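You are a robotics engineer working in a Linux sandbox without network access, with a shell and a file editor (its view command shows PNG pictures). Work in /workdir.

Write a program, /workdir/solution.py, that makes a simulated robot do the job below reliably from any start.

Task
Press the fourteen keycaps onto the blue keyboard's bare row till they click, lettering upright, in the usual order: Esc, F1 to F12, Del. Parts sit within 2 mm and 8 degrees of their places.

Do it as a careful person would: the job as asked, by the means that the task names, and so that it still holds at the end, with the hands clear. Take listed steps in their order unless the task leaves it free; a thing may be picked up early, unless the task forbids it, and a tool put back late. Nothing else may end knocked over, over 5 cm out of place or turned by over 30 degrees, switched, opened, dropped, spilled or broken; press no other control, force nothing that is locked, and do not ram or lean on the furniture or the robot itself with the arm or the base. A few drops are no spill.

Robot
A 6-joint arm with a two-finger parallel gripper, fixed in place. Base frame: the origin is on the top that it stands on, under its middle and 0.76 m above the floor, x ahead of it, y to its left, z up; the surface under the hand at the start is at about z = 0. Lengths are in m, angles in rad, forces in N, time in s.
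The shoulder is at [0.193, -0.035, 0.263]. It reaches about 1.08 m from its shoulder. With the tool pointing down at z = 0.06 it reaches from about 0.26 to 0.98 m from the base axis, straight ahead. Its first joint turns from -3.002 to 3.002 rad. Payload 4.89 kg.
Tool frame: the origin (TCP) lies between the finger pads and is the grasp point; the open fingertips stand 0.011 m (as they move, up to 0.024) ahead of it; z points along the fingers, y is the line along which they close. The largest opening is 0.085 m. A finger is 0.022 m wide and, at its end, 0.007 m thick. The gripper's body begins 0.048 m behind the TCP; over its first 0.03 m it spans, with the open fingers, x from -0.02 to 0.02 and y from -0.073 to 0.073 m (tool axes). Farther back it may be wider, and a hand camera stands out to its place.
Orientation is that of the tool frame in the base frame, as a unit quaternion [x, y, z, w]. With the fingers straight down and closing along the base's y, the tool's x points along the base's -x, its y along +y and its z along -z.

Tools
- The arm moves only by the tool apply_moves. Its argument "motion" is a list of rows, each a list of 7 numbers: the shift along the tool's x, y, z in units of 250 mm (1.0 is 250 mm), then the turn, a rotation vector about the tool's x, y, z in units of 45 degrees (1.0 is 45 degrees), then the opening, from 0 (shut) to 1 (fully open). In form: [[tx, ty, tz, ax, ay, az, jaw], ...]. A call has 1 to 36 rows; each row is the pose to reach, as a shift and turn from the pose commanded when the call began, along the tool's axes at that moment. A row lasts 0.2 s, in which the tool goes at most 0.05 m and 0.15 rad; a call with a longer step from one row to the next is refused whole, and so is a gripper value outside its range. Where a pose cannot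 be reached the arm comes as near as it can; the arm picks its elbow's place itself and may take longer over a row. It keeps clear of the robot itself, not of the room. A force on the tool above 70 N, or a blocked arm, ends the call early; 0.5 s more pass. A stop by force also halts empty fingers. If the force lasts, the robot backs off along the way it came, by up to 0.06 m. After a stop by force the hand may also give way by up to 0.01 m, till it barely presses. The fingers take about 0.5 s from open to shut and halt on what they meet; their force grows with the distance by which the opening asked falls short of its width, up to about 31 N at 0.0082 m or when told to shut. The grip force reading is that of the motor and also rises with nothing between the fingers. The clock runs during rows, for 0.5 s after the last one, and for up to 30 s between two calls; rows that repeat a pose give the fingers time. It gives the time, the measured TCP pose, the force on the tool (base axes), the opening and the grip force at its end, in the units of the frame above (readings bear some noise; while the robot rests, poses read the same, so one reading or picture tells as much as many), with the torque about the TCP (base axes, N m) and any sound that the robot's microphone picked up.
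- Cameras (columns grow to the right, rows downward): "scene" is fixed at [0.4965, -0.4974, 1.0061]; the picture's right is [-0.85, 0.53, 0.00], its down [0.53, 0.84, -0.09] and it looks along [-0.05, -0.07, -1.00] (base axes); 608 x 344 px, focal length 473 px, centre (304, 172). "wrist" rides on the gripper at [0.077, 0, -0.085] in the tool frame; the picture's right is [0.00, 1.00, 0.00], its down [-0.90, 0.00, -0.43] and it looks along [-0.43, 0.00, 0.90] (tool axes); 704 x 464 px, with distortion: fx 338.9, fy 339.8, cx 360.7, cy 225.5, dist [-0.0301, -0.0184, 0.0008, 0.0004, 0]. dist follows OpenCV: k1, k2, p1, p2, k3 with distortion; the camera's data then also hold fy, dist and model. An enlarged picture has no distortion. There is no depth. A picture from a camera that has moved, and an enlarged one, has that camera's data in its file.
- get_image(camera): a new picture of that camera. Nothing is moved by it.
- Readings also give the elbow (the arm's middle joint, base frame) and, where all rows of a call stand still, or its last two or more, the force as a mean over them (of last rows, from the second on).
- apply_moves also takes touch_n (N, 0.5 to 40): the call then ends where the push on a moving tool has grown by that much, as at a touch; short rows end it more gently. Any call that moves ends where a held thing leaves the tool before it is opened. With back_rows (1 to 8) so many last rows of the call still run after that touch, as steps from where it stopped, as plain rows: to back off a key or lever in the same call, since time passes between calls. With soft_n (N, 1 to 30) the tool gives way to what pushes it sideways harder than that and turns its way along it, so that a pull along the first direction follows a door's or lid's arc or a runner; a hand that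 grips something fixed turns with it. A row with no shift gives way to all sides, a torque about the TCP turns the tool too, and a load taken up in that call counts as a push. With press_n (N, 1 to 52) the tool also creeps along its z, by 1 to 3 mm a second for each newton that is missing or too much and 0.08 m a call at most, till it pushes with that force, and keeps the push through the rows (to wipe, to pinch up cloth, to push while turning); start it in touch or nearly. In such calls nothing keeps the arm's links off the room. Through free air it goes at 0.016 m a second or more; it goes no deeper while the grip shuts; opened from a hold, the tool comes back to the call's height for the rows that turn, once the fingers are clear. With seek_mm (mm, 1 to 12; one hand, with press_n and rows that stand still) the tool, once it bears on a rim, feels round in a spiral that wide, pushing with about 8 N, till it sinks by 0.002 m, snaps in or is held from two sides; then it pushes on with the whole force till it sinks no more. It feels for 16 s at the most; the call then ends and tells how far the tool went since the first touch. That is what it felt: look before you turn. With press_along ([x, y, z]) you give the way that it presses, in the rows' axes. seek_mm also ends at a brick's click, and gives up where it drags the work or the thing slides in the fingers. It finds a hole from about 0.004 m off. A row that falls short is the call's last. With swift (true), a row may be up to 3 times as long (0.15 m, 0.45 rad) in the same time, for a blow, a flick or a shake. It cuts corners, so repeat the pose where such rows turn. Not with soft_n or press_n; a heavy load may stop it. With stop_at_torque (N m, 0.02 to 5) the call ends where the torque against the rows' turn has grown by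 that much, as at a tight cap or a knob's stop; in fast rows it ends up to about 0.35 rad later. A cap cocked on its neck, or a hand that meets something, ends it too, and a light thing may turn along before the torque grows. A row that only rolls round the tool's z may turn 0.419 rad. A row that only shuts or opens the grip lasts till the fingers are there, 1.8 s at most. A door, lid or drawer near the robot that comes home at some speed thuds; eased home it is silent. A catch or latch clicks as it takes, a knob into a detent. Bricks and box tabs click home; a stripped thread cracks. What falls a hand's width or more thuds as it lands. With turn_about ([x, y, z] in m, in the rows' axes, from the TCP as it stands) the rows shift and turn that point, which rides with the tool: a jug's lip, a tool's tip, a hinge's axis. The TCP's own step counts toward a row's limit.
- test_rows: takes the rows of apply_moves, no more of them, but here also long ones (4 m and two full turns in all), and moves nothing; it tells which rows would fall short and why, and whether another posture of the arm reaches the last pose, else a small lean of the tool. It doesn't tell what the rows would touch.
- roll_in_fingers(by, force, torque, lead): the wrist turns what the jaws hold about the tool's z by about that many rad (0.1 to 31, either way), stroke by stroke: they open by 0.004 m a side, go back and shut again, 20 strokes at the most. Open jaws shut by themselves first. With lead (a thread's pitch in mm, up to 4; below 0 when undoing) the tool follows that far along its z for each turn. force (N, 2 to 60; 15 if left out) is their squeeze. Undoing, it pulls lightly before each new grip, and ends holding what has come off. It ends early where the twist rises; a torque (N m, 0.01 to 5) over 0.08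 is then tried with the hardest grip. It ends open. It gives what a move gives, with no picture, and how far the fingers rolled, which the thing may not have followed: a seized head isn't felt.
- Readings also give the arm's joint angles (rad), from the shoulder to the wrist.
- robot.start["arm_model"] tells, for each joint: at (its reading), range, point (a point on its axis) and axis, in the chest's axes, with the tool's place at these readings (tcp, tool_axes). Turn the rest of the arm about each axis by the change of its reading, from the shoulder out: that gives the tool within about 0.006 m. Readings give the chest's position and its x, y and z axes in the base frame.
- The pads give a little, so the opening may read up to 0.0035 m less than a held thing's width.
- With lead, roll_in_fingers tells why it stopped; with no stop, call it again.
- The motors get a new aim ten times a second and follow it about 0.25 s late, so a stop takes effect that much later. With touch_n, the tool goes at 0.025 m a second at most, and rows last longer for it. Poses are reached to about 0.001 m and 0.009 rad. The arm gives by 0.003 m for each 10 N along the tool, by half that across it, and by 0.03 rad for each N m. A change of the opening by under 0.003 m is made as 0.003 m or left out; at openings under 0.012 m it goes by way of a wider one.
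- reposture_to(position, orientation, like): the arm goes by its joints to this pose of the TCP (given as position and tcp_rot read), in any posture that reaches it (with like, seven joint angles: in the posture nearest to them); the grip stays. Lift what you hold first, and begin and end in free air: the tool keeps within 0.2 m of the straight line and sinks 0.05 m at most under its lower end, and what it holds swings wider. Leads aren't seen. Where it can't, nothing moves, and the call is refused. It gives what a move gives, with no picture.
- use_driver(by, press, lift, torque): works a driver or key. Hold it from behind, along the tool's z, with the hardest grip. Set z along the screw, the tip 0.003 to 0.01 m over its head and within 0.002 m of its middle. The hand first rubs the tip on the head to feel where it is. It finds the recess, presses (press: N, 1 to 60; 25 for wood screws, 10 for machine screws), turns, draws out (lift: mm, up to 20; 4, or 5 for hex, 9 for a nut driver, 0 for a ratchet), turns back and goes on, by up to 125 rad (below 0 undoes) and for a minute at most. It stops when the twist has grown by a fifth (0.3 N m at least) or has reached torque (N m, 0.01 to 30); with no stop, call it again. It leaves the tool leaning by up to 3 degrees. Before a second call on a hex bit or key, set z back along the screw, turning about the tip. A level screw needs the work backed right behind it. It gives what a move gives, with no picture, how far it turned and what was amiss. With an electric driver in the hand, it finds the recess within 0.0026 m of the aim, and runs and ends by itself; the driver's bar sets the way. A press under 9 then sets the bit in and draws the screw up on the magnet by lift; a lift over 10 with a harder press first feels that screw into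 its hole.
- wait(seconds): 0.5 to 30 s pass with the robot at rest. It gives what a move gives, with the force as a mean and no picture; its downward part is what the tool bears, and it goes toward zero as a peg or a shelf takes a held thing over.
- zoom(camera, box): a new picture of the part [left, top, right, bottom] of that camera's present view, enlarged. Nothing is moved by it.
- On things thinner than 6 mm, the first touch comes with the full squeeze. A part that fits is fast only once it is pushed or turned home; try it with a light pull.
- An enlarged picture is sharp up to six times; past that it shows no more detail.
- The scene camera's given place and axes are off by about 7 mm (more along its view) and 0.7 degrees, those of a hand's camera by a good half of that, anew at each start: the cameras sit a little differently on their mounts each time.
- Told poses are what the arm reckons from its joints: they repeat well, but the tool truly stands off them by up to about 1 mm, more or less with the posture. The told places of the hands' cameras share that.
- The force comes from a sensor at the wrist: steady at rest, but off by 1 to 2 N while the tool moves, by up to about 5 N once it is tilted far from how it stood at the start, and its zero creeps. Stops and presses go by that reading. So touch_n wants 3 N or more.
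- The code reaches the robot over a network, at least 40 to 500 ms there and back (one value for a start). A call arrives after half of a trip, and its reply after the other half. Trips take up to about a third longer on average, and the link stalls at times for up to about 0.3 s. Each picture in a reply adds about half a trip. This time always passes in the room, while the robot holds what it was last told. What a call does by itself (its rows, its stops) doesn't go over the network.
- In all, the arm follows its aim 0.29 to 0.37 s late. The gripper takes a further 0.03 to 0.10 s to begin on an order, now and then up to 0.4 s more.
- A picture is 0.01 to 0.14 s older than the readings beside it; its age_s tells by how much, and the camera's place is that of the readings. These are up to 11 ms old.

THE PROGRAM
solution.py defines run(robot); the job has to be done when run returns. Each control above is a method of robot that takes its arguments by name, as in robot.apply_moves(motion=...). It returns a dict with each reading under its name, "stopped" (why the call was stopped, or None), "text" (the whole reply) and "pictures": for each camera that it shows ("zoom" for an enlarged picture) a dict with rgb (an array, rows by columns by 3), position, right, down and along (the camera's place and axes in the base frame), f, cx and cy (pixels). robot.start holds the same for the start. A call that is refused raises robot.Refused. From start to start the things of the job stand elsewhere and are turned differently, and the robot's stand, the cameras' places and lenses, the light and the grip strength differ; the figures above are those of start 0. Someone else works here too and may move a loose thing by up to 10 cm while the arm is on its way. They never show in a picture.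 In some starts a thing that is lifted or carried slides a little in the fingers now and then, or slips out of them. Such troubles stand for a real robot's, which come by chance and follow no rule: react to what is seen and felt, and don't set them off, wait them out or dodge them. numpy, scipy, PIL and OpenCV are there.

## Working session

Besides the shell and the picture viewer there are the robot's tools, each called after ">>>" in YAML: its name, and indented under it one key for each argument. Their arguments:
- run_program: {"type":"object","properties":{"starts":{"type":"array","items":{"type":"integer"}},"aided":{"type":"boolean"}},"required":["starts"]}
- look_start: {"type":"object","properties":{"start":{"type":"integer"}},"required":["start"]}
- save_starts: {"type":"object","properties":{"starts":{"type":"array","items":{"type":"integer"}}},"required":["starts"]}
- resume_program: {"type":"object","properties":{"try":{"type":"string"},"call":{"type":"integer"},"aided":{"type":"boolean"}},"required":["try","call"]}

Start 0 reads:
time: 0.0
position: [0.0598, -0.5242, 0.3008]
tcp_rot: [0.001, 1.0, 0.0, 0.0]
force: [0.0, 0.0, 0.0]
ft_torque: [0.0, 0.0, 0.0]
grip_width: 0.0851
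grip_force: 0.0
joint angles: [-1.829, 0.099, 0.0, 1.845, 1.944, 1.571, -1.829]
elbow: [0.056, -0.0421, 0.6861]
chest position: [0.0002, 0.0, 0.2631]
chest axes: [[1.0, 0.0, 0.0], [0.0, 1.0, 0.0], [0.0, 0.0, 1.0]]
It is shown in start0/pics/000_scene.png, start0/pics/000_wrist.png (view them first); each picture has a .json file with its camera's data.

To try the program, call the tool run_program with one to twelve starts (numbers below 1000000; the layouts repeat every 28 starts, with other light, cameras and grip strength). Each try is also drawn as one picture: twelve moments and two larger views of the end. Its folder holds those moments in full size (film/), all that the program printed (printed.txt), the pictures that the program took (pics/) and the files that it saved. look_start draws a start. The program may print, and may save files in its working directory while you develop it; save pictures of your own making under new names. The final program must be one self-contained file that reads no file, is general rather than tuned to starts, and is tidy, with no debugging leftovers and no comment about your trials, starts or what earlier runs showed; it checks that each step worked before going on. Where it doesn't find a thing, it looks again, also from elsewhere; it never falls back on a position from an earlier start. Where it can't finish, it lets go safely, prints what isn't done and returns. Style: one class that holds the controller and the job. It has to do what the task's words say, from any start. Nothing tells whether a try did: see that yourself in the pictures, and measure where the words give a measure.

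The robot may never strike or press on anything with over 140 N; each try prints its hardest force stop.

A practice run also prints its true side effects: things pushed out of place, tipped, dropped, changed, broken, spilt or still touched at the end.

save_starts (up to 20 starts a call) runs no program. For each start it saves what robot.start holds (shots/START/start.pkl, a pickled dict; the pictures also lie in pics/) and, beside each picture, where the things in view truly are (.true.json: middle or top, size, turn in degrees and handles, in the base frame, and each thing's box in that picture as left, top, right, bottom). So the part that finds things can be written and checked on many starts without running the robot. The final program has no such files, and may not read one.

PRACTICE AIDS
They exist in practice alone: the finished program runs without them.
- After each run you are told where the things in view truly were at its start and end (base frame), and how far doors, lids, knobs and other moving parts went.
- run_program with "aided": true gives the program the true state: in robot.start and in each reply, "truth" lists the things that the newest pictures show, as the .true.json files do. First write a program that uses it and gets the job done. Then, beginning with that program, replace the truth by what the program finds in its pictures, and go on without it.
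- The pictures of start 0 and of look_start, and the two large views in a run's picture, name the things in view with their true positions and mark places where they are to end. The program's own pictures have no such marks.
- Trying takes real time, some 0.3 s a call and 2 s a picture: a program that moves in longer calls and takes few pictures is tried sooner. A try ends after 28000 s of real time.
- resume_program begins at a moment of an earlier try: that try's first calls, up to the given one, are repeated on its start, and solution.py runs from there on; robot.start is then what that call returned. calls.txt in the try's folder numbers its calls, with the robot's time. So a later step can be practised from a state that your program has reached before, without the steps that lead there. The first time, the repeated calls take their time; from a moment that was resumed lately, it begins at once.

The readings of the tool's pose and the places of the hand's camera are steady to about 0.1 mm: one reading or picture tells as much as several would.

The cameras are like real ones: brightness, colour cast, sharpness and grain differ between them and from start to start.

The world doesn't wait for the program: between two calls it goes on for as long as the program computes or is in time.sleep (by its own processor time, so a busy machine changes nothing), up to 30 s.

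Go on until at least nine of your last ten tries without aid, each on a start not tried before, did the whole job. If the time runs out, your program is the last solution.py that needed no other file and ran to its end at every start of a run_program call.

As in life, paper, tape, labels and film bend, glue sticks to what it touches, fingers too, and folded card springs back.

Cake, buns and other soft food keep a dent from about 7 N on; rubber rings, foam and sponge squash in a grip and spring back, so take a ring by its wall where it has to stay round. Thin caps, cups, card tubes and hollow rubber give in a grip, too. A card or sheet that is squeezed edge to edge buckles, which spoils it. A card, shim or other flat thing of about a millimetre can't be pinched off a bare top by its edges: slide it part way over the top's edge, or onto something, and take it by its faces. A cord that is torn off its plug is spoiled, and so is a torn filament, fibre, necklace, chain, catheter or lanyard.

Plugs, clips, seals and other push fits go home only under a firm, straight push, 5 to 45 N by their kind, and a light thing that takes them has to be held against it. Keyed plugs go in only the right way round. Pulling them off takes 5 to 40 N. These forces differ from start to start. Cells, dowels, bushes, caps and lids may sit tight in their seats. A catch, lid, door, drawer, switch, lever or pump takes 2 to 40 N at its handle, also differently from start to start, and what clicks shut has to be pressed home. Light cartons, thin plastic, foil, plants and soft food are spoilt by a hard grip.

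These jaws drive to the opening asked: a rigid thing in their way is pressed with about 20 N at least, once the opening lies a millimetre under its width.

```bash
cd /workdir; ls -laR . | head -50; cat start0/pics/*.json; nproc; free -g; python3 -V; pip list 2>/dev/null
```

```text
.:
total 16
drwxr-xr-x  4 agent agent 4096 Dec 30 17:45 .
drwxr-xr-x 22 root  root  4096 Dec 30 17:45 ..
drwxr-xr-x  2 agent agent 4096 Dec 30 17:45 pics
drwxr-xr-x  3 agent agent 4096 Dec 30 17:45 start0

./pics:
total 8
drwxr-xr-x 2 agent agent 4096 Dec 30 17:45 .
drwxr-xr-x 4 agent agent 4096 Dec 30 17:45 ..

./start0:
total 12
drwxr-xr-x 3 agent agent 4096 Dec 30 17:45 .
drwxr-xr-x 4 agent agent 4096 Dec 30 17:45 ..
drwxr-xr-x 2 agent agent 4096 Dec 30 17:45 pics

./start0/pics:
total 732
drwxr-xr-x 2 agent agent   4096 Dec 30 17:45 .
drwxr-xr-x 3 agent agent   4096 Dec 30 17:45 ..
-rw-r--r-- 1 agent agent    198 Jan  1  1970 000_scene.json
-rw-r--r-- 1 agent agent 319600 Jan  1  1970 000_scene.png
-rw-r--r-- 1 agent agent    274 Jan  1  1970 000_wrist.json
-rw-r--r-- 1 agent agent 406065 Jan  1  1970 000_wrist.png
{"position": [0.4965, -0.4974, 1.0061], "right": [-0.8461, 0.533, 0.0], "down": [0.5309, 0.8428, -0.0879], "along": [-0.0469, -0.0744, -0.9961], "f": 472.6, "cx": 304.0, "cy": 172.0, "age_s": 0.086}{"position": [-0.0172, -0.5239, 0.3851], "right": [0.0007, 1.0, 0.0], "down": [0.9028, -0.0007, 0.4301], "along": [0.4301, -0.0003, -0.9028], "f": 338.9, "cx": 360.7, "cy": 225.5, "fy": 339.8, "dist": [-0.0301, -0.0184, 0.0008, 0.0004, 0], "model": "radial", "age_s": 0.078}2
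               total        used        free      shared  buff/cache   available
Mem:               3           0           3           0           0           3
Swap:              0           0           0
Python 3.13.15
```

View /workdir/start0/pics/000_scene.png

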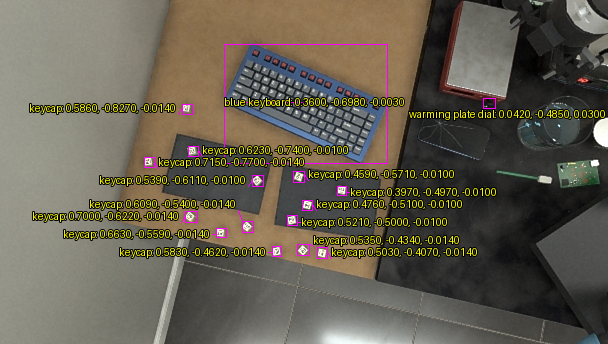

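View /workdir/start0/pics/000_wrist.png

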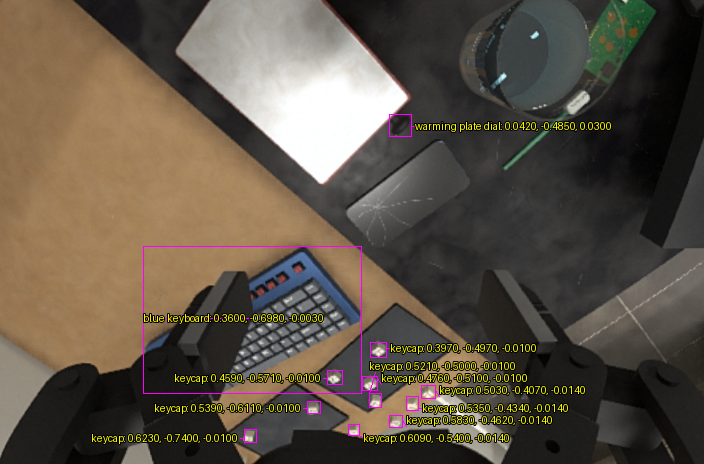

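>>> save_starts:
  starts: [0,1,2,3,4,5,6,7,8,9,10,11,12,13,14,15,16,17,18,19]

```text
shots/0: start.pkl, pics/000_scene.true.json, pics/000_wrist.true.json
shots/1: start.pkl, pics/000_scene.true.json, pics/000_wrist.true.json
shots/2: start.pkl, pics/000_scene.true.json, pics/000_wrist.true.json
shots/3: start.pkl, pics/000_scene.true.json, pics/000_wrist.true.json
shots/4: start.pkl, pics/000_scene.true.json, pics/000_wrist.true.json
shots/5: start.pkl, pics/000_scene.true.json, pics/000_wrist.true.json
shots/6: start.pkl, pics/000_scene.true.json, pics/000_wrist.true.json
shots/7: start.pkl, pics/000_scene.true.json, pics/000_wrist.true.json
shots/8: start.pkl, pics/000_scene.true.json, pics/000_wrist.true.json
shots/9: start.pkl, pics/000_scene.true.json, pics/000_wrist.true.json
shots/10: start.pkl, pics/000_scene.true.json, pics/000_wrist.true.json
shots/11: start.pkl, pics/000_scene.true.json, pics/000_wrist.true.json
shots/12: start.pkl, pics/000_scene.true.json, pics/000_wrist.true.json
shots/13: start.pkl, pics/000_scene.true.json, pics/000_wrist.true.json
shots/14: start.pkl, pics/000_scene.true.json, pics/000_wrist.true.json
shots/15: start.pkl, pics/000_scene.true.json, pics/000_wrist.true.json
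shots/16: start.pkl, pics/000_scene.true.json, pics/000_wrist.true.json
shots/17: start.pkl, pics/000_scene.true.json, pics/000_wrist.true.json
shots/18: start.pkl, pics/000_scene.true.json, pics/000_wrist.true.json
shots/19: start.pkl, pics/000_scene.true.json, pics/000_wrist.true.json
```

>>> look_start:
  start: 1

```text
time: 0.0
position: [0.4519, 0.3272, 0.2624]
tcp_rot: [0.0, 1.0, 0.002, 0.0]
force: [0.0, 0.0, 0.0]
ft_torque: [0.0, 0.0, 0.0]
grip_width: 0.0853
grip_force: 0.1
joint angles: [0.429, 0.105, 0.0, 1.946, 2.053, 1.567, 0.428]
elbow: [0.098, 0.0252, 0.686]
chest position: [0.0, 0.0001, 0.2627]
chest axes: [[1.0, -0.0004, 0.0], [0.0004, 1.0, 0.0], [0.0, 0.0, 1.0]]
pictures: runs/002_start1/pics/000_scene.png, runs/002_start1/pics/000_wrist.png
```

```bash
cd /workdir; cat shots/0/pics/000_scene.true.json; echo; python3 -c "
import pickle
d=pickle.load(open('shots/0/start.pkl','rb'))
for k,v in d.items():
    if k=='pictures':
        for c,p in v.items(): print(c,{a:(b.shape if hasattr(b,'shape') else b) for a,b in p.items()})
    else: print(k,repr(v))
"; python3 -c "
import numpy, scipy, cv2, PIL; print(numpy.__version__, scipy.__version__, cv2.__version__, PIL.__version__)"; fc-list | head; ls shots/0/pics; which gcc g++
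```

```text
{"time_s": 0.0, "things": [{"name": "blue keyboard", "centre": [0.36, -0.698, -0.003], "size": [0.326, 0.144, 0.033], "yaw": 124.0, "tilt": 0, "foot_top_z": [-0.02, 0.013], "box": [224, 44, 387, 163]}, {"name": "keycap", "centre": [0.503, -0.407, -0.014], "size": [0.018, 0.018, 0.012], "yaw": 44.0, "tilt": 0, "foot_top_z": [-0.02, -0.008], "box": [317, 247, 327, 258]}, {"name": "keycap", "centre": [0.715, -0.77, -0.014], "size": [0.018, 0.018, 0.012], "yaw": -113.0, "tilt": 0, "foot_top_z": [-0.02, -0.008], "box": [144, 157, 154, 167]}, {"name": "keycap", "centre": [0.535, -0.434, -0.014], "size": [0.018, 0.018, 0.012], "yaw": 16.0, "tilt": 0, "foot_top_z": [-0.02, -0.008], "box": [297, 244, 309, 255]}, {"name": "keycap", "centre": [0.539, -0.611, -0.01], "size": [0.018, 0.018, 0.012], "yaw": -83.0, "tilt": 0, "foot_top_z": [-0.016, -0.004], "box": [252, 175, 263, 186]}, {"name": "keycap", "centre": [0.623, -0.74, -0.01], "size": [0.018, 0.018, 0.012], "yaw": -17.0, "tilt": 0, "foot_top_z": [-0.016, -0.004], "box": [188, 146, 198, 156]}, {"name": "keycap", "centre": [0.583, -0.462, -0.014], "size": [0.018, 0.018, 0.012], "yaw": 70.0, "tilt": 0, "foot_top_z": [-0.02, -0.008], "box": [272, 246, 281, 256]}, {"name": "keycap", "centre": [0.476, -0.51, -0.01], "size": [0.018, 0.018, 0.012], "yaw": -47.0, "tilt": 0, "foot_top_z": [-0.016, -0.004], "box": [302, 200, 312, 210]}, {"name": "keycap", "centre": [0.663, -0.559, -0.014], "size": [0.018, 0.018, 0.012], "yaw": -40.0, "tilt": 0, "foot_top_z": [-0.02, -0.008], "box": [216, 228, 226, 237]}, {"name": "keycap", "centre": [0.521, -0.5, -0.01], "size": [0.018, 0.018, 0.012], "yaw": 160.0, "tilt": 0, "foot_top_z": [-0.016, -0.004], "box": [287, 215, 297, 225]}, {"name": "keycap", "centre": [0.7, -0.622, -0.014], "size":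 [0.018, 0.018, 0.012], "yaw": 110.0, "tilt": 0, "foot_top_z": [-0.02, -0.008], "box": [185, 211, 197, 222]}, {"name": "keycap", "centre": [0.609, -0.54, -0.014], "size": [0.018, 0.018, 0.012], "yaw": 106.0, "tilt": 0, "foot_top_z": [-0.02, -0.008], "box": [242, 221, 253, 232]}, {"name": "keycap", "centre": [0.397, -0.497, -0.01], "size": [0.018, 0.018, 0.012], "yaw": 139.0, "tilt": 0, "foot_top_z": [-0.016, -0.004], "box": [337, 186, 346, 195]}, {"name": "keycap", "centre": [0.586, -0.827, -0.014], "size": [0.018, 0.018, 0.012], "yaw": 48.0, "tilt": 0, "foot_top_z": [-0.02, -0.008], "box": [182, 104, 192, 114]}, {"name": "keycap", "centre": [0.459, -0.571, -0.01], "size": [0.018, 0.018, 0.012], "yaw": -145.0, "tilt": 0, "foot_top_z": [-0.016, -0.004], "box": [293, 171, 304, 182]}, {"name": "warming plate dial", "centre": [0.042, -0.485, 0.03], "handles": [[0.044, -0.482, 0.03]], "moves": "turns", "axis": [-0.71, -0.71, 0.0], "pivot": [0.033, -0.493, 0.03], "now": -90.0, "shut_open": [-90.0, 90.0], "box": [483, 98, 495, 108]}]}
stopped None
text 'time: 0.0\nposition: [0.0598, -0.5242, 0.3008]\ntcp_rot: [0.001, 1.0, 0.0, 0.0]\nforce: [0.0, 0.0, 0.0]\nft_torque: [0.0, 0.0, 0.0]\ngrip_width: 0.0851\ngrip_force: 0.0\njoint angles: [-1.829, 0.099, 0.0, 1.845, 1.944, 1.571, -1.829]\nelbow: [0.056, -0.0421, 0.6861]\nchest position: [0.0002, 0.0, 0.2631]\nchest axes: [[1.0, 0.0, 0.0], [0.0, 1.0, 0.0], [0.0, 0.0, 1.0]]'
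time 0.0
position [0.0598, -0.5242, 0.3008]
tcp_rot [0.001, 1.0, 0.0, 0.0]
force [0.0, 0.0, 0.0]
ft_torque [0.0, 0.0, 0.0]
grip_width 0.0851
grip_force 0.0
joint angles [-1.829, 0.099, 0.0, 1.845, 1.944, 1.571, -1.829]
elbow [0.056, -0.0421, 0.6861]
chest position [0.0002, 0.0, 0.2631]
chest axes [[1.0, 0.0, 0.0], [0.0, 1.0, 0.0], [0.0, 0.0, 1.0]]
scene {'position': (3,), 'right': (3,), 'down': (3,), 'along': (3,), 'f': 472.6, 'cx': 304.0, 'cy': 172.0, 'age_s': 0.086, 'rgb': (344, 608, 3)}
wrist {'position': (3,), 'right': (3,), 'down': (3,), 'along': (3,), 'f': 338.9, 'cx': 360.7, 'cy': 225.5, 'fy': 339.8, 'dist': (5,), 'model': 'radial', 'age_s': 0.078, 'rgb': (464, 704, 3)}
arm_model {'at': [-1.82945, 0.09879, 0.0, 1.84534, 1.94395, 1.57062, -1.82841], 'range': [[-2.96706, 2.96706], [-1.65806, 1.95477], [0.0, 0.0], [0.03491, 2.86234], [-1.15192, 4.76475], [-2.96706, 2.96706], [-3.05433, 3.05433]], 'point': [[0.06, 0.0, 0.0], [0.1934, -0.0353, 0.0], [0.1934, -0.0353, 0.0], [0.056, -0.0423, 0.423], [-0.0373, -0.3952, 0.28], [0.0855, -0.4277, 0.28], [0.0599, -0.5243, 0.1799]], 'axis': [[0.0, 0.0, 1.0], [0.9667, -0.2558, 0.0], [0.0, 0.0, 0.0], [0.9667, -0.2558, 0.0], [-0.9667, 0.2558, 0.0], [0.2558, 0.9667, 0.0002], [0.0002, 0.0002, -1.0]], 'slides': [False, False, False, False, False, False, False], 'tcp': [0.0599, -0.5243, 0.0379], 'tool_axes': [[-1.0, 0.0011, -0.0002], [0.0011, 1.0, 0.0002], [0.0002, 0.0002, -1.0]]}
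2.3.5 1.16.1 4.12.0 12.3.0
000_scene.json
000_scene.png
000_scene.true.json
000_wrist.json
000_wrist.png
000_wrist.true.jsonbash: fc-list: command not found
which: no gcc in (/usr/local/sbin:/usr/local/bin:/usr/sbin:/usr/bin:/sbin:/bin)
which: no g++ in (/usr/local/sbin:/usr/local/bin:/usr/sbin:/usr/bin:/sbin:/bin)
```

View /workdir/runs/002_start1/pics/000_scene.png

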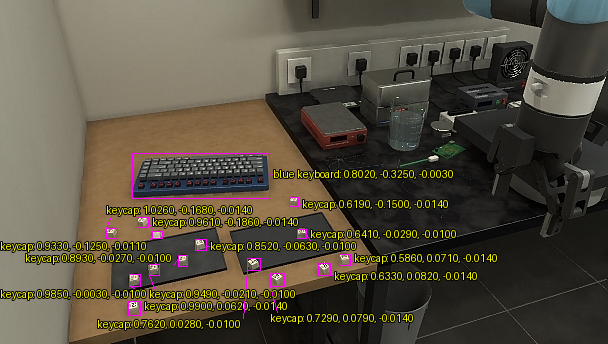

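>>> save_starts:
  starts: [20,21,22,23,24,25,26,27,28,29,30,31,32,33,34,35,36,37,38,39]

```text
shots/20: start.pkl, pics/000_scene.true.json, pics/000_wrist.true.json
shots/21: start.pkl, pics/000_scene.true.json, pics/000_wrist.true.json
shots/22: start.pkl, pics/000_scene.true.json, pics/000_wrist.true.json
shots/23: start.pkl, pics/000_scene.true.json, pics/000_wrist.true.json
shots/24: start.pkl, pics/000_scene.true.json, pics/000_wrist.true.json
shots/25: start.pkl, pics/000_scene.true.json, pics/000_wrist.true.json
shots/26: start.pkl, pics/000_scene.true.json, pics/000_wrist.true.json
shots/27: start.pkl, pics/000_scene.true.json, pics/000_wrist.true.json
shots/28: start.pkl, pics/000_scene.true.json, pics/000_wrist.true.json
shots/29: start.pkl, pics/000_scene.true.json, pics/000_wrist.true.json
shots/30: start.pkl, pics/000_scene.true.json, pics/000_wrist.true.json
shots/31: start.pkl, pics/000_scene.true.json, pics/000_wrist.true.json
shots/32: start.pkl, pics/000_scene.true.json, pics/000_wrist.true.json
shots/33: start.pkl, pics/000_scene.true.json, pics/000_wrist.true.json
shots/34: start.pkl, pics/000_scene.true.json, pics/000_wrist.true.json
shots/35: start.pkl, pics/000_scene.true.json, pics/000_wrist.true.json
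shots/36: start.pkl, pics/000_scene.true.json, pics/000_wrist.true.json
shots/37: start.pkl, pics/000_scene.true.json, pics/000_wrist.true.json
shots/38: start.pkl, pics/000_scene.true.json, pics/000_wrist.true.json
shots/39: start.pkl, pics/000_scene.true.json, pics/000_wrist.true.json
```

```bash
cd /workdir; mkdir -p tmp dev; cat > dev/mont.py <<'E'
import pickle, json, numpy as np, cv2
for g in range(4):
    ims=[]
    for s in range(g*9,g*9+9):
        d=pickle.load(open(f'shots/{s}/start.pkl','rb'))
        im=d['pictures']['scene']['rgb'][...,::-1].copy()
        im=cv2.resize(im,(608,344)) if im.shape[:2]!=(344,608) else im
        cv2.putText(im,str(s),(5,20),0,0.7,(0,255,255),2)
        ims.append(im)
    cv2.imwrite(f'tmp/m{g}.png',np.vstack([np.hstack(ims[i*3:i*3+3]) for i in range(3)]))
for s in range(40):
    d=pickle.load(open(f'shots/{s}/start.pkl','rb'))
    t=json.load(open(f'shots/{s}/pics/000_scene.true.json'))['things']
    kb=[x for x in t if 'keyboard' in x['name']]
    caps=[x for x in t if x['name']=='keycap']
    c=np.array([x['centre'] for x in caps])
    r=np.hypot(c[:,0],c[:,1])
    D=np.linalg.norm(c[:,None,:2]-c[None,:,:2],axis=2)+np.eye(len(c))
    sc=d['pictures']['scene'];w=d['pictures']['wrist']
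    print(s,d['position'],[(k['centre'],k['yaw']) for k in kb],len(caps),'r %.2f %.2f'%(r.min(),r.max()),'mind %.3f'%D.min(),sorted(set(c[:,2].tolist())),max(x['tilt'] for x in caps),sc['position'],sc['f'],sc['rgb'].shape,w['f'],w['rgb'].shape, set(x['name'] for x in t)-{'keycap','blue keyboard'})
E
python3 dev/mont.py
```

```text
0 [0.0598, -0.5242, 0.3008] [([0.36, -0.698, -0.003], 124.0)] 14 r 0.64 1.05 mind 0.042 [-0.014, -0.01] 0 [ 0.4965 -0.4974  1.0061] 472.6 (344, 608, 3) 338.9 (464, 704, 3) {'warming plate dial'}
1 [0.4519, 0.3272, 0.2624] [([0.802, -0.325, -0.003], -14.0)] 14 r 0.59 1.04 mind 0.040 [-0.014, -0.011, -0.01] 28 [0.89   0.7071 0.6352] 467.6 (344, 608, 3) 338.9 (464, 704, 3) set()
2 [0.427, 0.3929, 0.3187] [([0.652, 0.291, -0.003], 43.0)] 14 r 0.49 0.96 mind 0.049 [-0.014, -0.01] 0 [0.748  0.2906 1.0127] 472.6 (344, 608, 3) 338.9 (464, 704, 3) {'drying tray'}
3 [0.2543, -0.5405, 0.287] [([0.438, -0.8, -0.003], 145.0)] 14 r 0.61 1.02 mind 0.042 [-0.014, -0.01] 0 [ 0.325  -0.4742  1.0331] 451.9 (344, 608, 3) 338.9 (464, 704, 3) {'cracked phone'}
4 [0.3097, -0.2348, 0.2518] [([0.347, -0.023, 0.017], 90.0)] 14 r 0.33 0.67 mind 0.047 [0.006, 0.01] 0 [ 0.5444 -0.0368  0.9854] 427.3 (344, 608, 3) 338.9 (464, 704, 3) {'drying tray'}
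5 [0.4517, -0.2934, 0.2647] [([0.347, -0.681, -0.003], 133.0)] 14 r 0.59 1.06 mind 0.040 [-0.014, -0.01] 0 [ 0.3251 -0.8165  0.9879] 472.1 (344, 608, 3) 338.9 (464, 704, 3) {'drying tray'}
6 [0.5359, 0.0091, 0.2843] [([0.759, -0.279, -0.003], -159.0)] 14 r 0.56 1.05 mind 0.042 [-0.014, -0.01] 0 [ 0.8662 -0.4415  0.9531] 472.6 (344, 608, 3) 338.9 (464, 704, 3) {'drying tray'}
7 [0.3969, 0.36, 0.2728] [([0.803, -0.194, -0.003], 3.0)] 14 r 0.55 1.01 mind 0.048 [-0.014, -0.01] 0 [0.8835 0.61   0.8342] 472.6 (344, 608, 3) 338.9 (464, 704, 3) set()
8 [0.4415, 0.2721, 0.249] [([0.702, 0.38, -0.003], 40.0)] 14 r 0.57 1.05 mind 0.039 [-0.014, -0.01] 0 [0.4245 0.4934 1.0495] 472.6 (344, 608, 3) 338.9 (464, 704, 3) {'cracked phone'}
9 [0.4337, -0.0095, 0.2798] [([0.664, 0.409, -0.003], -142.0)] 14 r 0.54 1.04 mind 0.043 [-0.014, -0.01] 0 [0.3842 0.5289 1.0318] 468.6 (344, 608, 3) 338.9 (464, 704, 3) {'bath lid'}
10 [0.1507, 0.5823, 0.285] [([0.673, 0.288, -0.003], 78.0)] 14 r 0.45 0.95 mind 0.041 [-0.014, -0.01] 0 [0.082  0.874  0.7605] 409.9 (344, 608, 3) 338.9 (464, 704, 3) {'drying tray'}
11 [0.5624, 0.1472, 0.2746] [([0.777, -0.223, -0.003], 169.0)] 14 r 0.63 1.10 mind 0.035 [-0.014, -0.01] 0 [ 0.7161 -0.2127  1.0129] 472.6 (344, 608, 3) 338.9 (464, 704, 3) {'drying tray'}
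12 [0.4259, -0.3762, 0.2281] [([0.873, -0.254, -0.003], 161.0)] 14 r 0.65 1.09 mind 0.041 [-0.014, -0.01] 0 [0.7062 0.2136 0.957 ] 445.2 (344, 608, 3) 338.9 (464, 704, 3) {'warming plate'}
13 [0.4639, 0.2381, 0.2745] [([0.329, -0.072, 0.017], 91.0)] 14 r 0.38 0.64 mind 0.042 [0.006, 0.01] 0 [ 0.391  -0.1666  0.9902] 415.3 (344, 608, 3) 338.9 (464, 704, 3) {'cracked phone'}
14 [0.4242, 0.0935, 0.2321] [([0.724, 0.368, -0.003], -133.0)] 14 r 0.57 1.04 mind 0.040 [-0.014, -0.01] 0 [0.3798 0.249  1.0148] 407.9 (344, 608, 3) 338.9 (464, 704, 3) {'warming plate dial'}
15 [0.278, 0.4691, 0.3143] [([0.712, 0.377, -0.003], -107.0)] 14 r 0.60 1.04 mind 0.042 [-0.014, -0.01] 0 [0.4766 0.4021 1.022 ] 472.6 (344, 608, 3) 338.9 (464, 704, 3) {'drying tray'}
16 [0.443, 0.053, 0.2998] [([0.643, 0.251, -0.003], 39.0)] 14 r 0.50 0.97 mind 0.037 [-0.014, -0.01] 0 [0.4012 0.4578 1.0071] 465.5 (344, 608, 3) 338.9 (464, 704, 3) {'warming plate dial'}
17 [0.4916, -0.4099, 0.2697] [([0.479, -0.76, -0.003], -56.0)] 14 r 0.59 1.05 mind 0.039 [-0.014, -0.01] 0 [ 0.5053 -0.7152  1.0333] 454.7 (344, 608, 3) 338.9 (464, 704, 3) {'drying tray'}
18 [0.4891, -0.1368, 0.2603] [([0.335, -0.021, 0.017], 93.0)] 14 r 0.40 0.66 mind 0.038 [0.006, 0.01] 0 [ 0.6223 -0.1357  0.9707] 423.7 (344, 608, 3) 338.9 (464, 704, 3) {'drying tray'}
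19 [0.3963, 0.1935, 0.2312] [([0.663, 0.435, -0.003], -135.0)] 14 r 0.56 1.07 mind 0.043 [-0.014, -0.01] 0 [0.2886 0.609  0.9901] 472.6 (344, 608, 3) 338.9 (464, 704, 3) {'cracked phone'}
20 [0.4879, -0.0923, 0.3094] [([0.666, 0.278, -0.003], 44.0)] 14 r 0.48 0.96 mind 0.056 [-0.014, -0.01] 0 [0.3501 0.4386 1.0219] 472.6 (344, 608, 3) 338.9 (464, 704, 3) {'bath lid'}
21 [0.4585, 0.2105, 0.2433] [([0.692, 0.313, -0.003], -114.0)] 14 r 0.54 1.01 mind 0.051 [-0.014, -0.01] 0 [0.3647 0.5934 1.0056] 472.6 (344, 608, 3) 338.9 (464, 704, 3) {'cracked phone'}
22 [0.5097, 0.1732, 0.2926] [([0.767, 0.34, -0.003], -142.0)] 14 r 0.59 1.02 mind 0.040 [-0.014, -0.01] 0 [0.1495 0.8764 0.6342] 407.9 (344, 608, 3) 338.9 (464, 704, 3) {'cracked phone'}
23 [0.0428, -0.4651, 0.3301] [([0.3, -0.66, -0.003], 126.0)] 14 r 0.54 1.01 mind 0.044 [-0.014, -0.01] 0 [ 0.5363 -0.3786  1.014 ] 423.8 (344, 608, 3) 338.9 (464, 704, 3) {'warming plate dial'}
24 [0.3437, -0.3533, 0.3321] [([0.78, -0.205, -0.003], 180.0)] 14 r 0.55 0.97 mind 0.040 [-0.014, -0.01] 0 [ 0.7615 -0.3958  0.9818] 472.6 (344, 608, 3) 338.9 (464, 704, 3) {'bath lid'}
25 [0.2815, -0.3288, 0.239] [([0.898, -0.259, -0.003], 166.0)] 14 r 0.60 0.98 mind 0.037 [-0.014, -0.01] 0 [ 0.5641 -0.0698  1.0443] 410.9 (344, 608, 3) 338.9 (464, 704, 3) {'bath lid'}
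26 [0.5578, -0.0416, 0.2337] [([0.761, 0.411, -0.003], -138.0)] 14 r 0.61 1.05 mind 0.048 [-0.014, -0.01] 0 [0.3626 0.6092 0.9926] 472.6 (344, 608, 3) 338.9 (464, 704, 3) {'bath lid'}
27 [0.4792, 0.404, 0.3149] [([0.581, 0.327, -0.003], -129.0)] 14 r 0.48 0.96 mind 0.040 [-0.014, -0.01] 0 [ 0.6346 -0.1801  0.8204] 472.6 (344, 608, 3) 338.9 (464, 704, 3) {'drying tray'}
28 [0.294, -0.3775, 0.3242] [([0.36, -0.698, -0.003], 124.0)] 14 r 0.64 1.05 mind 0.042 [-0.014, -0.01] 0 [ 0.864  -0.0863  0.6362] 446.3 (344, 608, 3) 338.9 (464, 704, 3) {'cracked phone'}
29 [0.3184, -0.3333, 0.2992] [([0.802, -0.324, -0.003], -14.0)] 14 r 0.59 1.04 mind 0.040 [-0.014, -0.011, -0.01] 28 [0.7705 0.4592 0.7756] 394.8 (344, 608, 3) 338.9 (464, 704, 3) {'bath lid'}
30 [0.4651, 0.1668, 0.3241] [([0.652, 0.291, -0.003], 43.0)] 14 r 0.49 0.96 mind 0.049 [-0.014, -0.01] 0 [0.7724 0.1139 0.9763] 472.6 (344, 608, 3) 338.9 (464, 704, 3) {'cracked phone'}
31 [0.0007, -0.5759, 0.279] [([0.438, -0.8, -0.003], 145.0)] 14 r 0.61 1.02 mind 0.042 [-0.014, -0.01] 0 [ 0.6216 -0.3161  0.9843] 391.1 (344, 608, 3) 338.9 (464, 704, 3) {'bath lid'}
32 [0.4411, -0.1101, 0.3222] [([0.347, -0.023, 0.017], 90.0)] 14 r 0.33 0.67 mind 0.047 [0.006, 0.01] 0 [0.467  0.1644 0.9688] 472.6 (344, 608, 3) 338.9 (464, 704, 3) {'drying tray'}
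33 [0.1519, -0.5148, 0.2887] [([0.347, -0.681, -0.003], 133.0)] 14 r 0.59 1.06 mind 0.040 [-0.014, -0.01] 0 [ 0.2743 -0.8121  0.9918] 472.6 (344, 608, 3) 338.9 (464, 704, 3) {'warming plate dial'}
34 [0.5235, 0.3407, 0.2813] [([0.759, -0.28, -0.003], -159.0)] 14 r 0.56 1.05 mind 0.042 [-0.014, -0.01] 0 [ 0.695  -0.1581  1.0456] 472.6 (344, 608, 3) 338.9 (464, 704, 3) set()
35 [0.4997, -0.2518, 0.3203] [([0.803, -0.194, -0.003], 3.0)] 14 r 0.55 1.01 mind 0.048 [-0.014, -0.01] 0 [0.7112 0.49   0.737 ] 427.5 (344, 608, 3) 338.9 (464, 704, 3) {'warming plate dial'}
36 [0.0498, 0.4448, 0.244] [([0.702, 0.38, -0.003], 40.0)] 14 r 0.57 1.05 mind 0.039 [-0.014, -0.01] 0 [0.4116 0.2592 1.0292] 472.6 (344, 608, 3) 338.9 (464, 704, 3) set()
37 [0.1925, 0.563, 0.2958] [([0.664, 0.409, -0.003], -142.0)] 14 r 0.54 1.04 mind 0.043 [-0.014, -0.01] 0 [0.4524 0.2458 0.9961] 438.7 (344, 608, 3) 338.9 (464, 704, 3) {'drying tray'}
38 [0.5485, 0.3396, 0.2861] [([0.673, 0.288, -0.003], 78.0)] 14 r 0.45 0.95 mind 0.041 [-0.014, -0.01] 0 [-0.2412  0.3364  0.6628] 432.0 (344, 608, 3) 338.9 (464, 704, 3) {'drying tray'}
39 [0.4931, -0.0043, 0.283] [([0.777, -0.223, -0.003], 169.0)] 14 r 0.63 1.10 mind 0.035 [-0.014, -0.01] 0 [0.653  0.0528 1.0056] 472.6 (344, 608, 3) 338.9 (464, 704, 3) {'cracked phone'}
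```

View /workdir/tmp/m0.png

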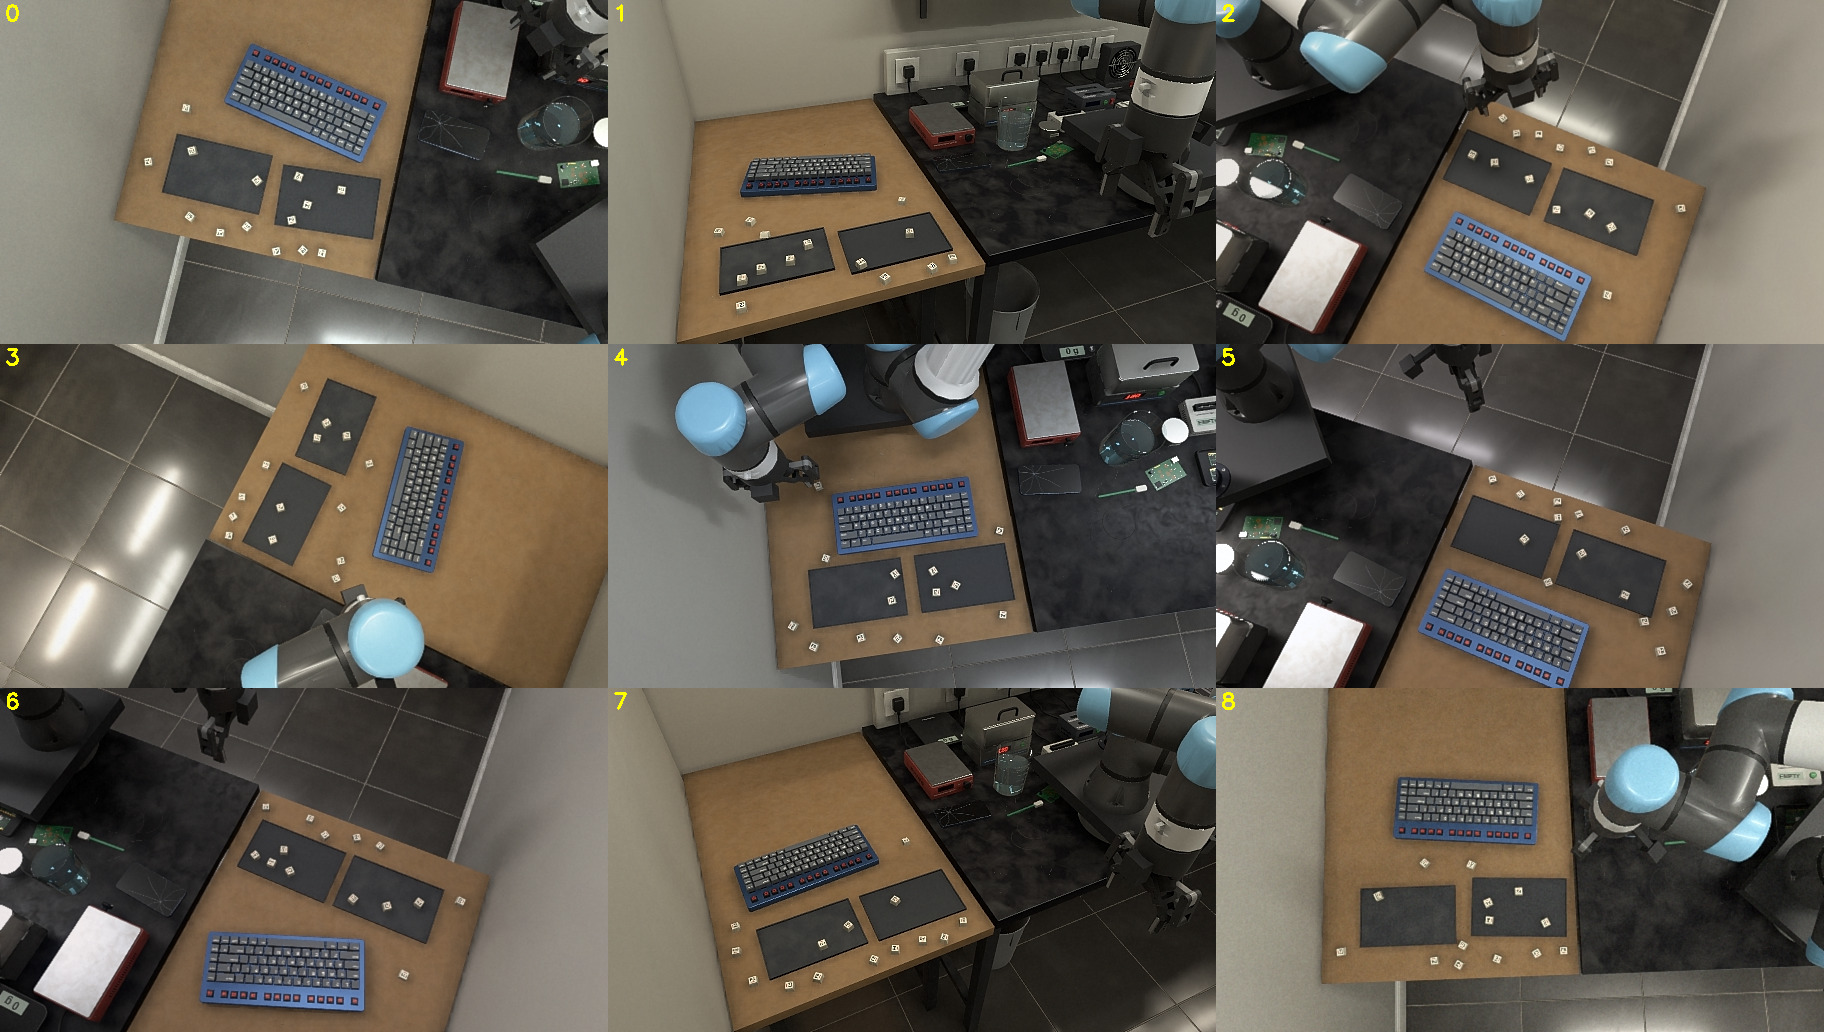

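View /workdir/tmp/m1.png

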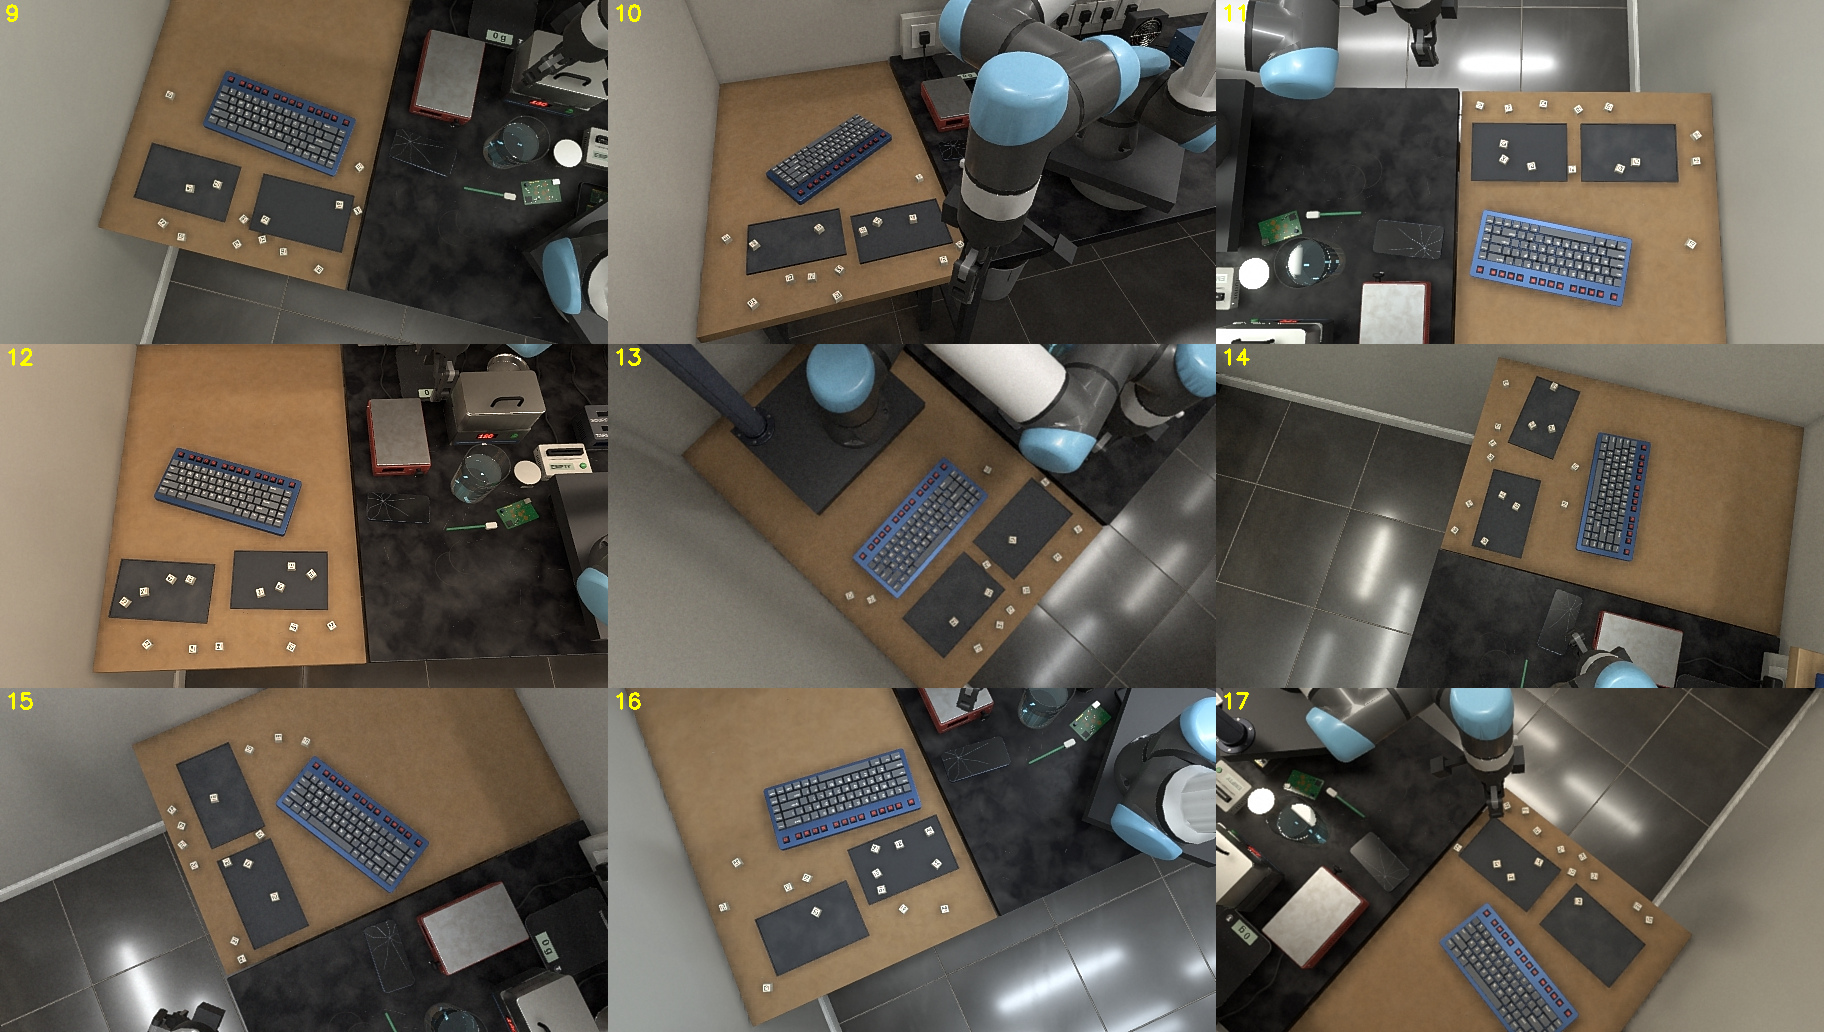

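View /workdir/tmp/m2.png

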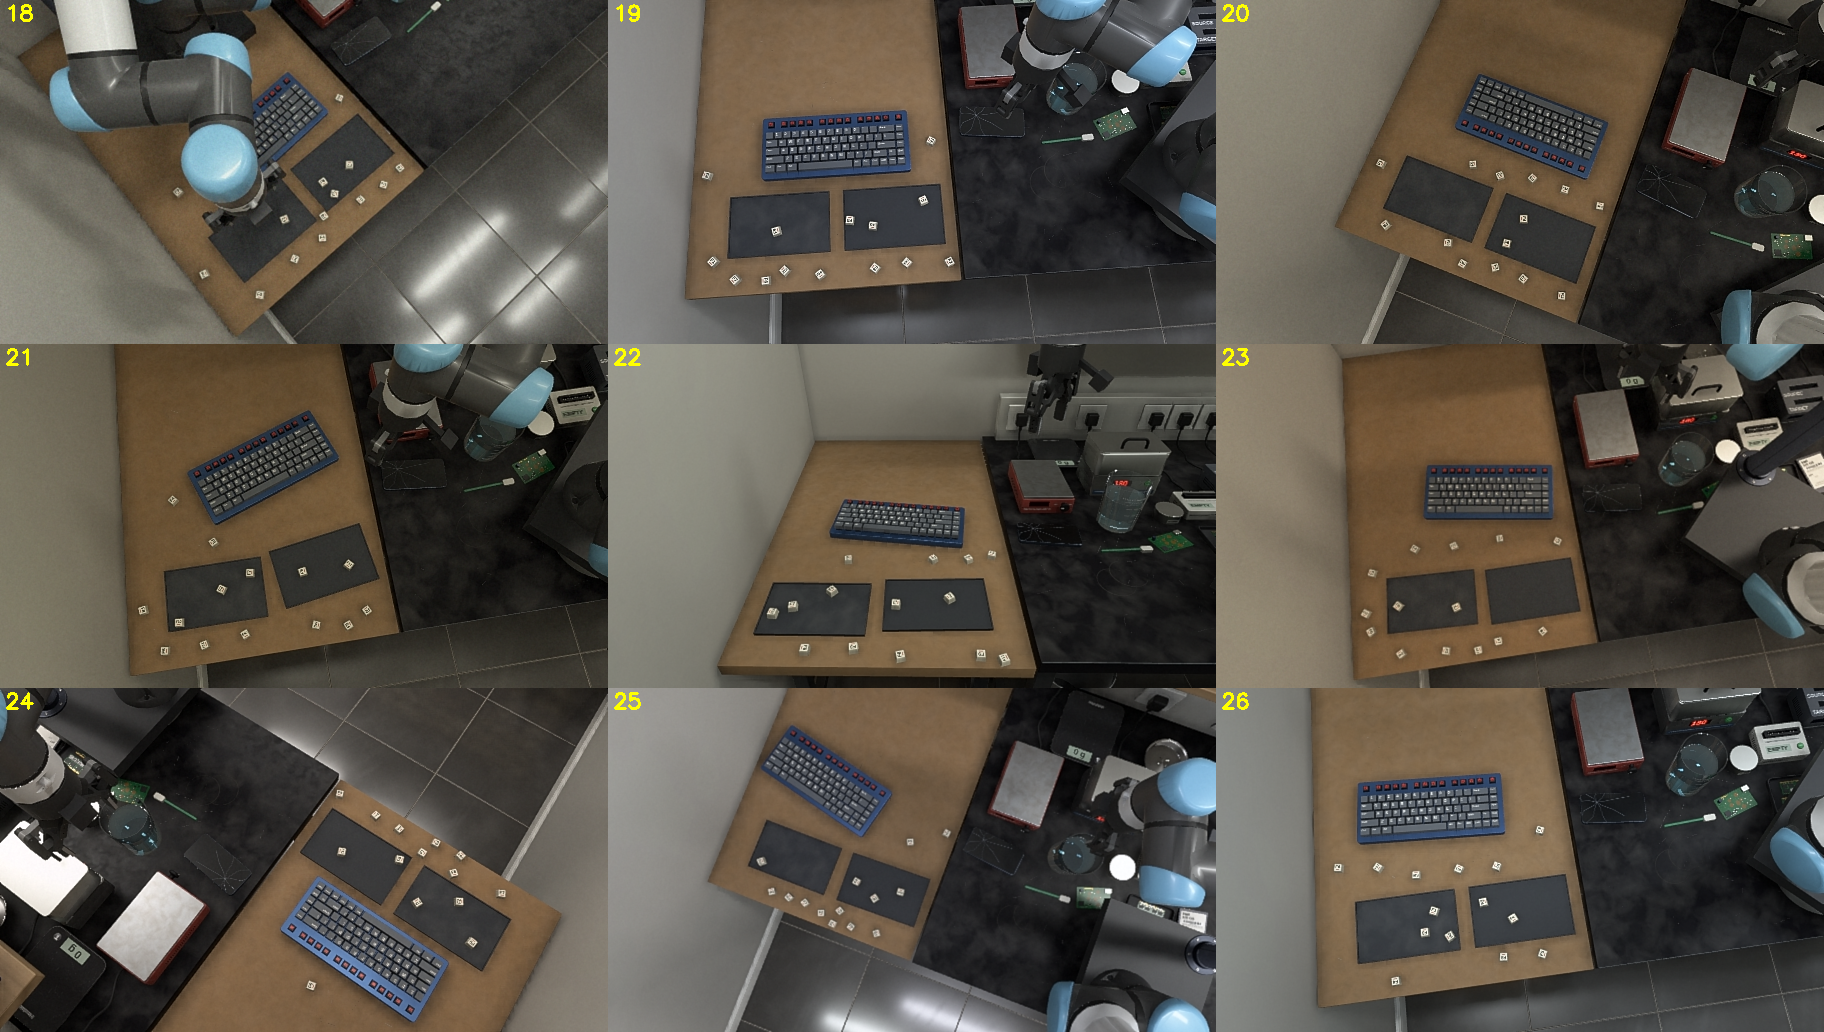

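```bash
cd /workdir; cat > dev/base.py <<'E'
import pickle, os
import numpy as np, cv2
from scipy.spatial.transform import Rotation as Rot

def down(yaw, tilt=0.0):
    """tool x along yaw (base), z down, then leaned about tool y"""
    x=np.array([np.cos(yaw),np.sin(yaw),0]); z=np.array([0,0,-1.]); y=np.cross(z,x)
    return np.column_stack([x,y,z])@Rot.from_rotvec([0,tilt,0]).as_matrix()

class B:
    def __init__(s,robot):
        s.r=robot; s.n=0; s.log=[]; s.take(robot.start); s.jaw=min(1,s.last['grip_width']/0.085)
    def take(s,rep):
        s.last=rep; s.p=np.array(rep['position'],float); s.R=Rot.from_quat(rep['tcp_rot']).as_matrix(); return rep
    def rows(s,p,R,jaw,step=0.045,astep=0.14,hold=0):
        d=s.R.T@(np.array(p)-s.p); rv=Rot.from_matrix(s.R.T@R).as_rotvec()
        n=max(1,int(np.ceil(max(np.linalg.norm(d)/step,np.linalg.norm(rv)/astep))))
        rows=[[*(d*k/n/0.25),*(rv*k/n/(np.pi/4)),jaw] for k in range(1,n+1)]
        return [[float(v) for v in r] for r in rows+[rows[-1]]*hold]
    def go(s,p,R=None,w=None,step=0.045,hold=0,say=False,**k):
        if R is None: R=s.R
        if w is not None: s.jaw=w/0.085
        rep=s.take(s.r.apply_moves(motion=s.rows(p,R,s.jaw,step,hold=hold),**k))
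        if say: print(rep['text'])
        print('go',np.round(p,4),'err mm',np.round((s.p-p)*1e3,2),'rad',np.round(Rot.from_matrix(s.R@R.T).as_rotvec(),4),'F',rep['force'],'w',rep['grip_width'],rep['grip_force'],rep['stopped'],list(rep.get('pictures',{})),rep.get('sound'),'t',rep['time'])
        return rep
    def keep(s,name,rep):
        with open(f'{s.n:03d}_{name}.pkl','wb') as f: pickle.dump(rep,f)
        s.n+=1; return rep
    def pic(s,name,cam='wrist'): return s.keep(name,s.r.get_image(camera=cam))
    def zoom(s,name,box,cam='wrist'): return s.keep(name,s.r.zoom(camera=cam,box=[int(b) for b in box]))
E
cat dev/base.py - > solution.py <<'E'

def run(robot):
    b=B(robot)
    print(os.getcwd(), os.path.exists('/workdir/dev/base.py'))
    T=robot.start['truth']; print(type(T), T[:1] if isinstance(T,list) else T)
    kb=[t for t in T if 'keyboard' in t['name']][0]
    x0,y0,x1,y1=kb['box']
    r=b.zoom('skb',kb['box'],'scene'); print(r['text'], {k:v for k,v in r['pictures']['zoom'].items() if k!='rgb'}, r['pictures']['zoom']['rgb'].shape, list(r))
    r=b.zoom('scaps',[320,200,420,300],'scene'); print({k:v for k,v in r['pictures']['zoom'].items() if k!='rgb'}, r['pictures']['zoom']['rgb'].shape)
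    c=np.array(kb['centre']); a=np.radians(kb['yaw'])
    u=np.array([np.cos(a),np.sin(a),0]); v=np.array([-np.sin(a),np.cos(a),0])
    R=down(np.pi)
    b.go(c+[0,0,0.2],R,say=True); r=b.pic('kb'); print(r['text'], list(r))
    b.go(c+v*0.05+[0,0,0.08],R,w=0.03); b.pic('row')
    r=b.zoom('rowz',[300,150,420,270]); print({k:v for k,v in r['pictures']['zoom'].items() if k!='rgb'}, r['pictures']['zoom']['rgb'].shape)
    R=down(a+np.pi)
    print(robot.test_rows(motion=b.rows(b.p,R,0.5)))
    b.go(c+v*0.05+[0,0,0.08],R); b.pic('row2'); b.zoom('row2z',[260,150,460,300])
    b.go(c+v*0.05+[0,0,0.04],R); b.pic('row3'); b.zoom('row3z',[260,200,460,350])
    b.go(c+v*0.05+[0,0,0.12],R)
    caps=[t for t in T if t['name']=='keycap']
    caps.sort(key=lambda t:np.linalg.norm(np.array(t['centre'])-[0.5,0,0]))
    t=caps[0]; print(t)
    cc=np.array(t['centre']); R=down(np.radians((t['yaw']%90)+135 if False else t['yaw']+90*round((200-t['yaw'])/90)))
    b.go(cc+[0,0,0.08],R); b.pic('cap'); b.zoom('capz',[300,170,420,290])
    b.go(cc+[0,0,0.035],R,w=0.0); b.pic('cap2'); b.zoom('cap2z',[280,220,440,380])
    print(robot.wait(seconds=0.5)['text'])
E
```

```text
(no output)
```

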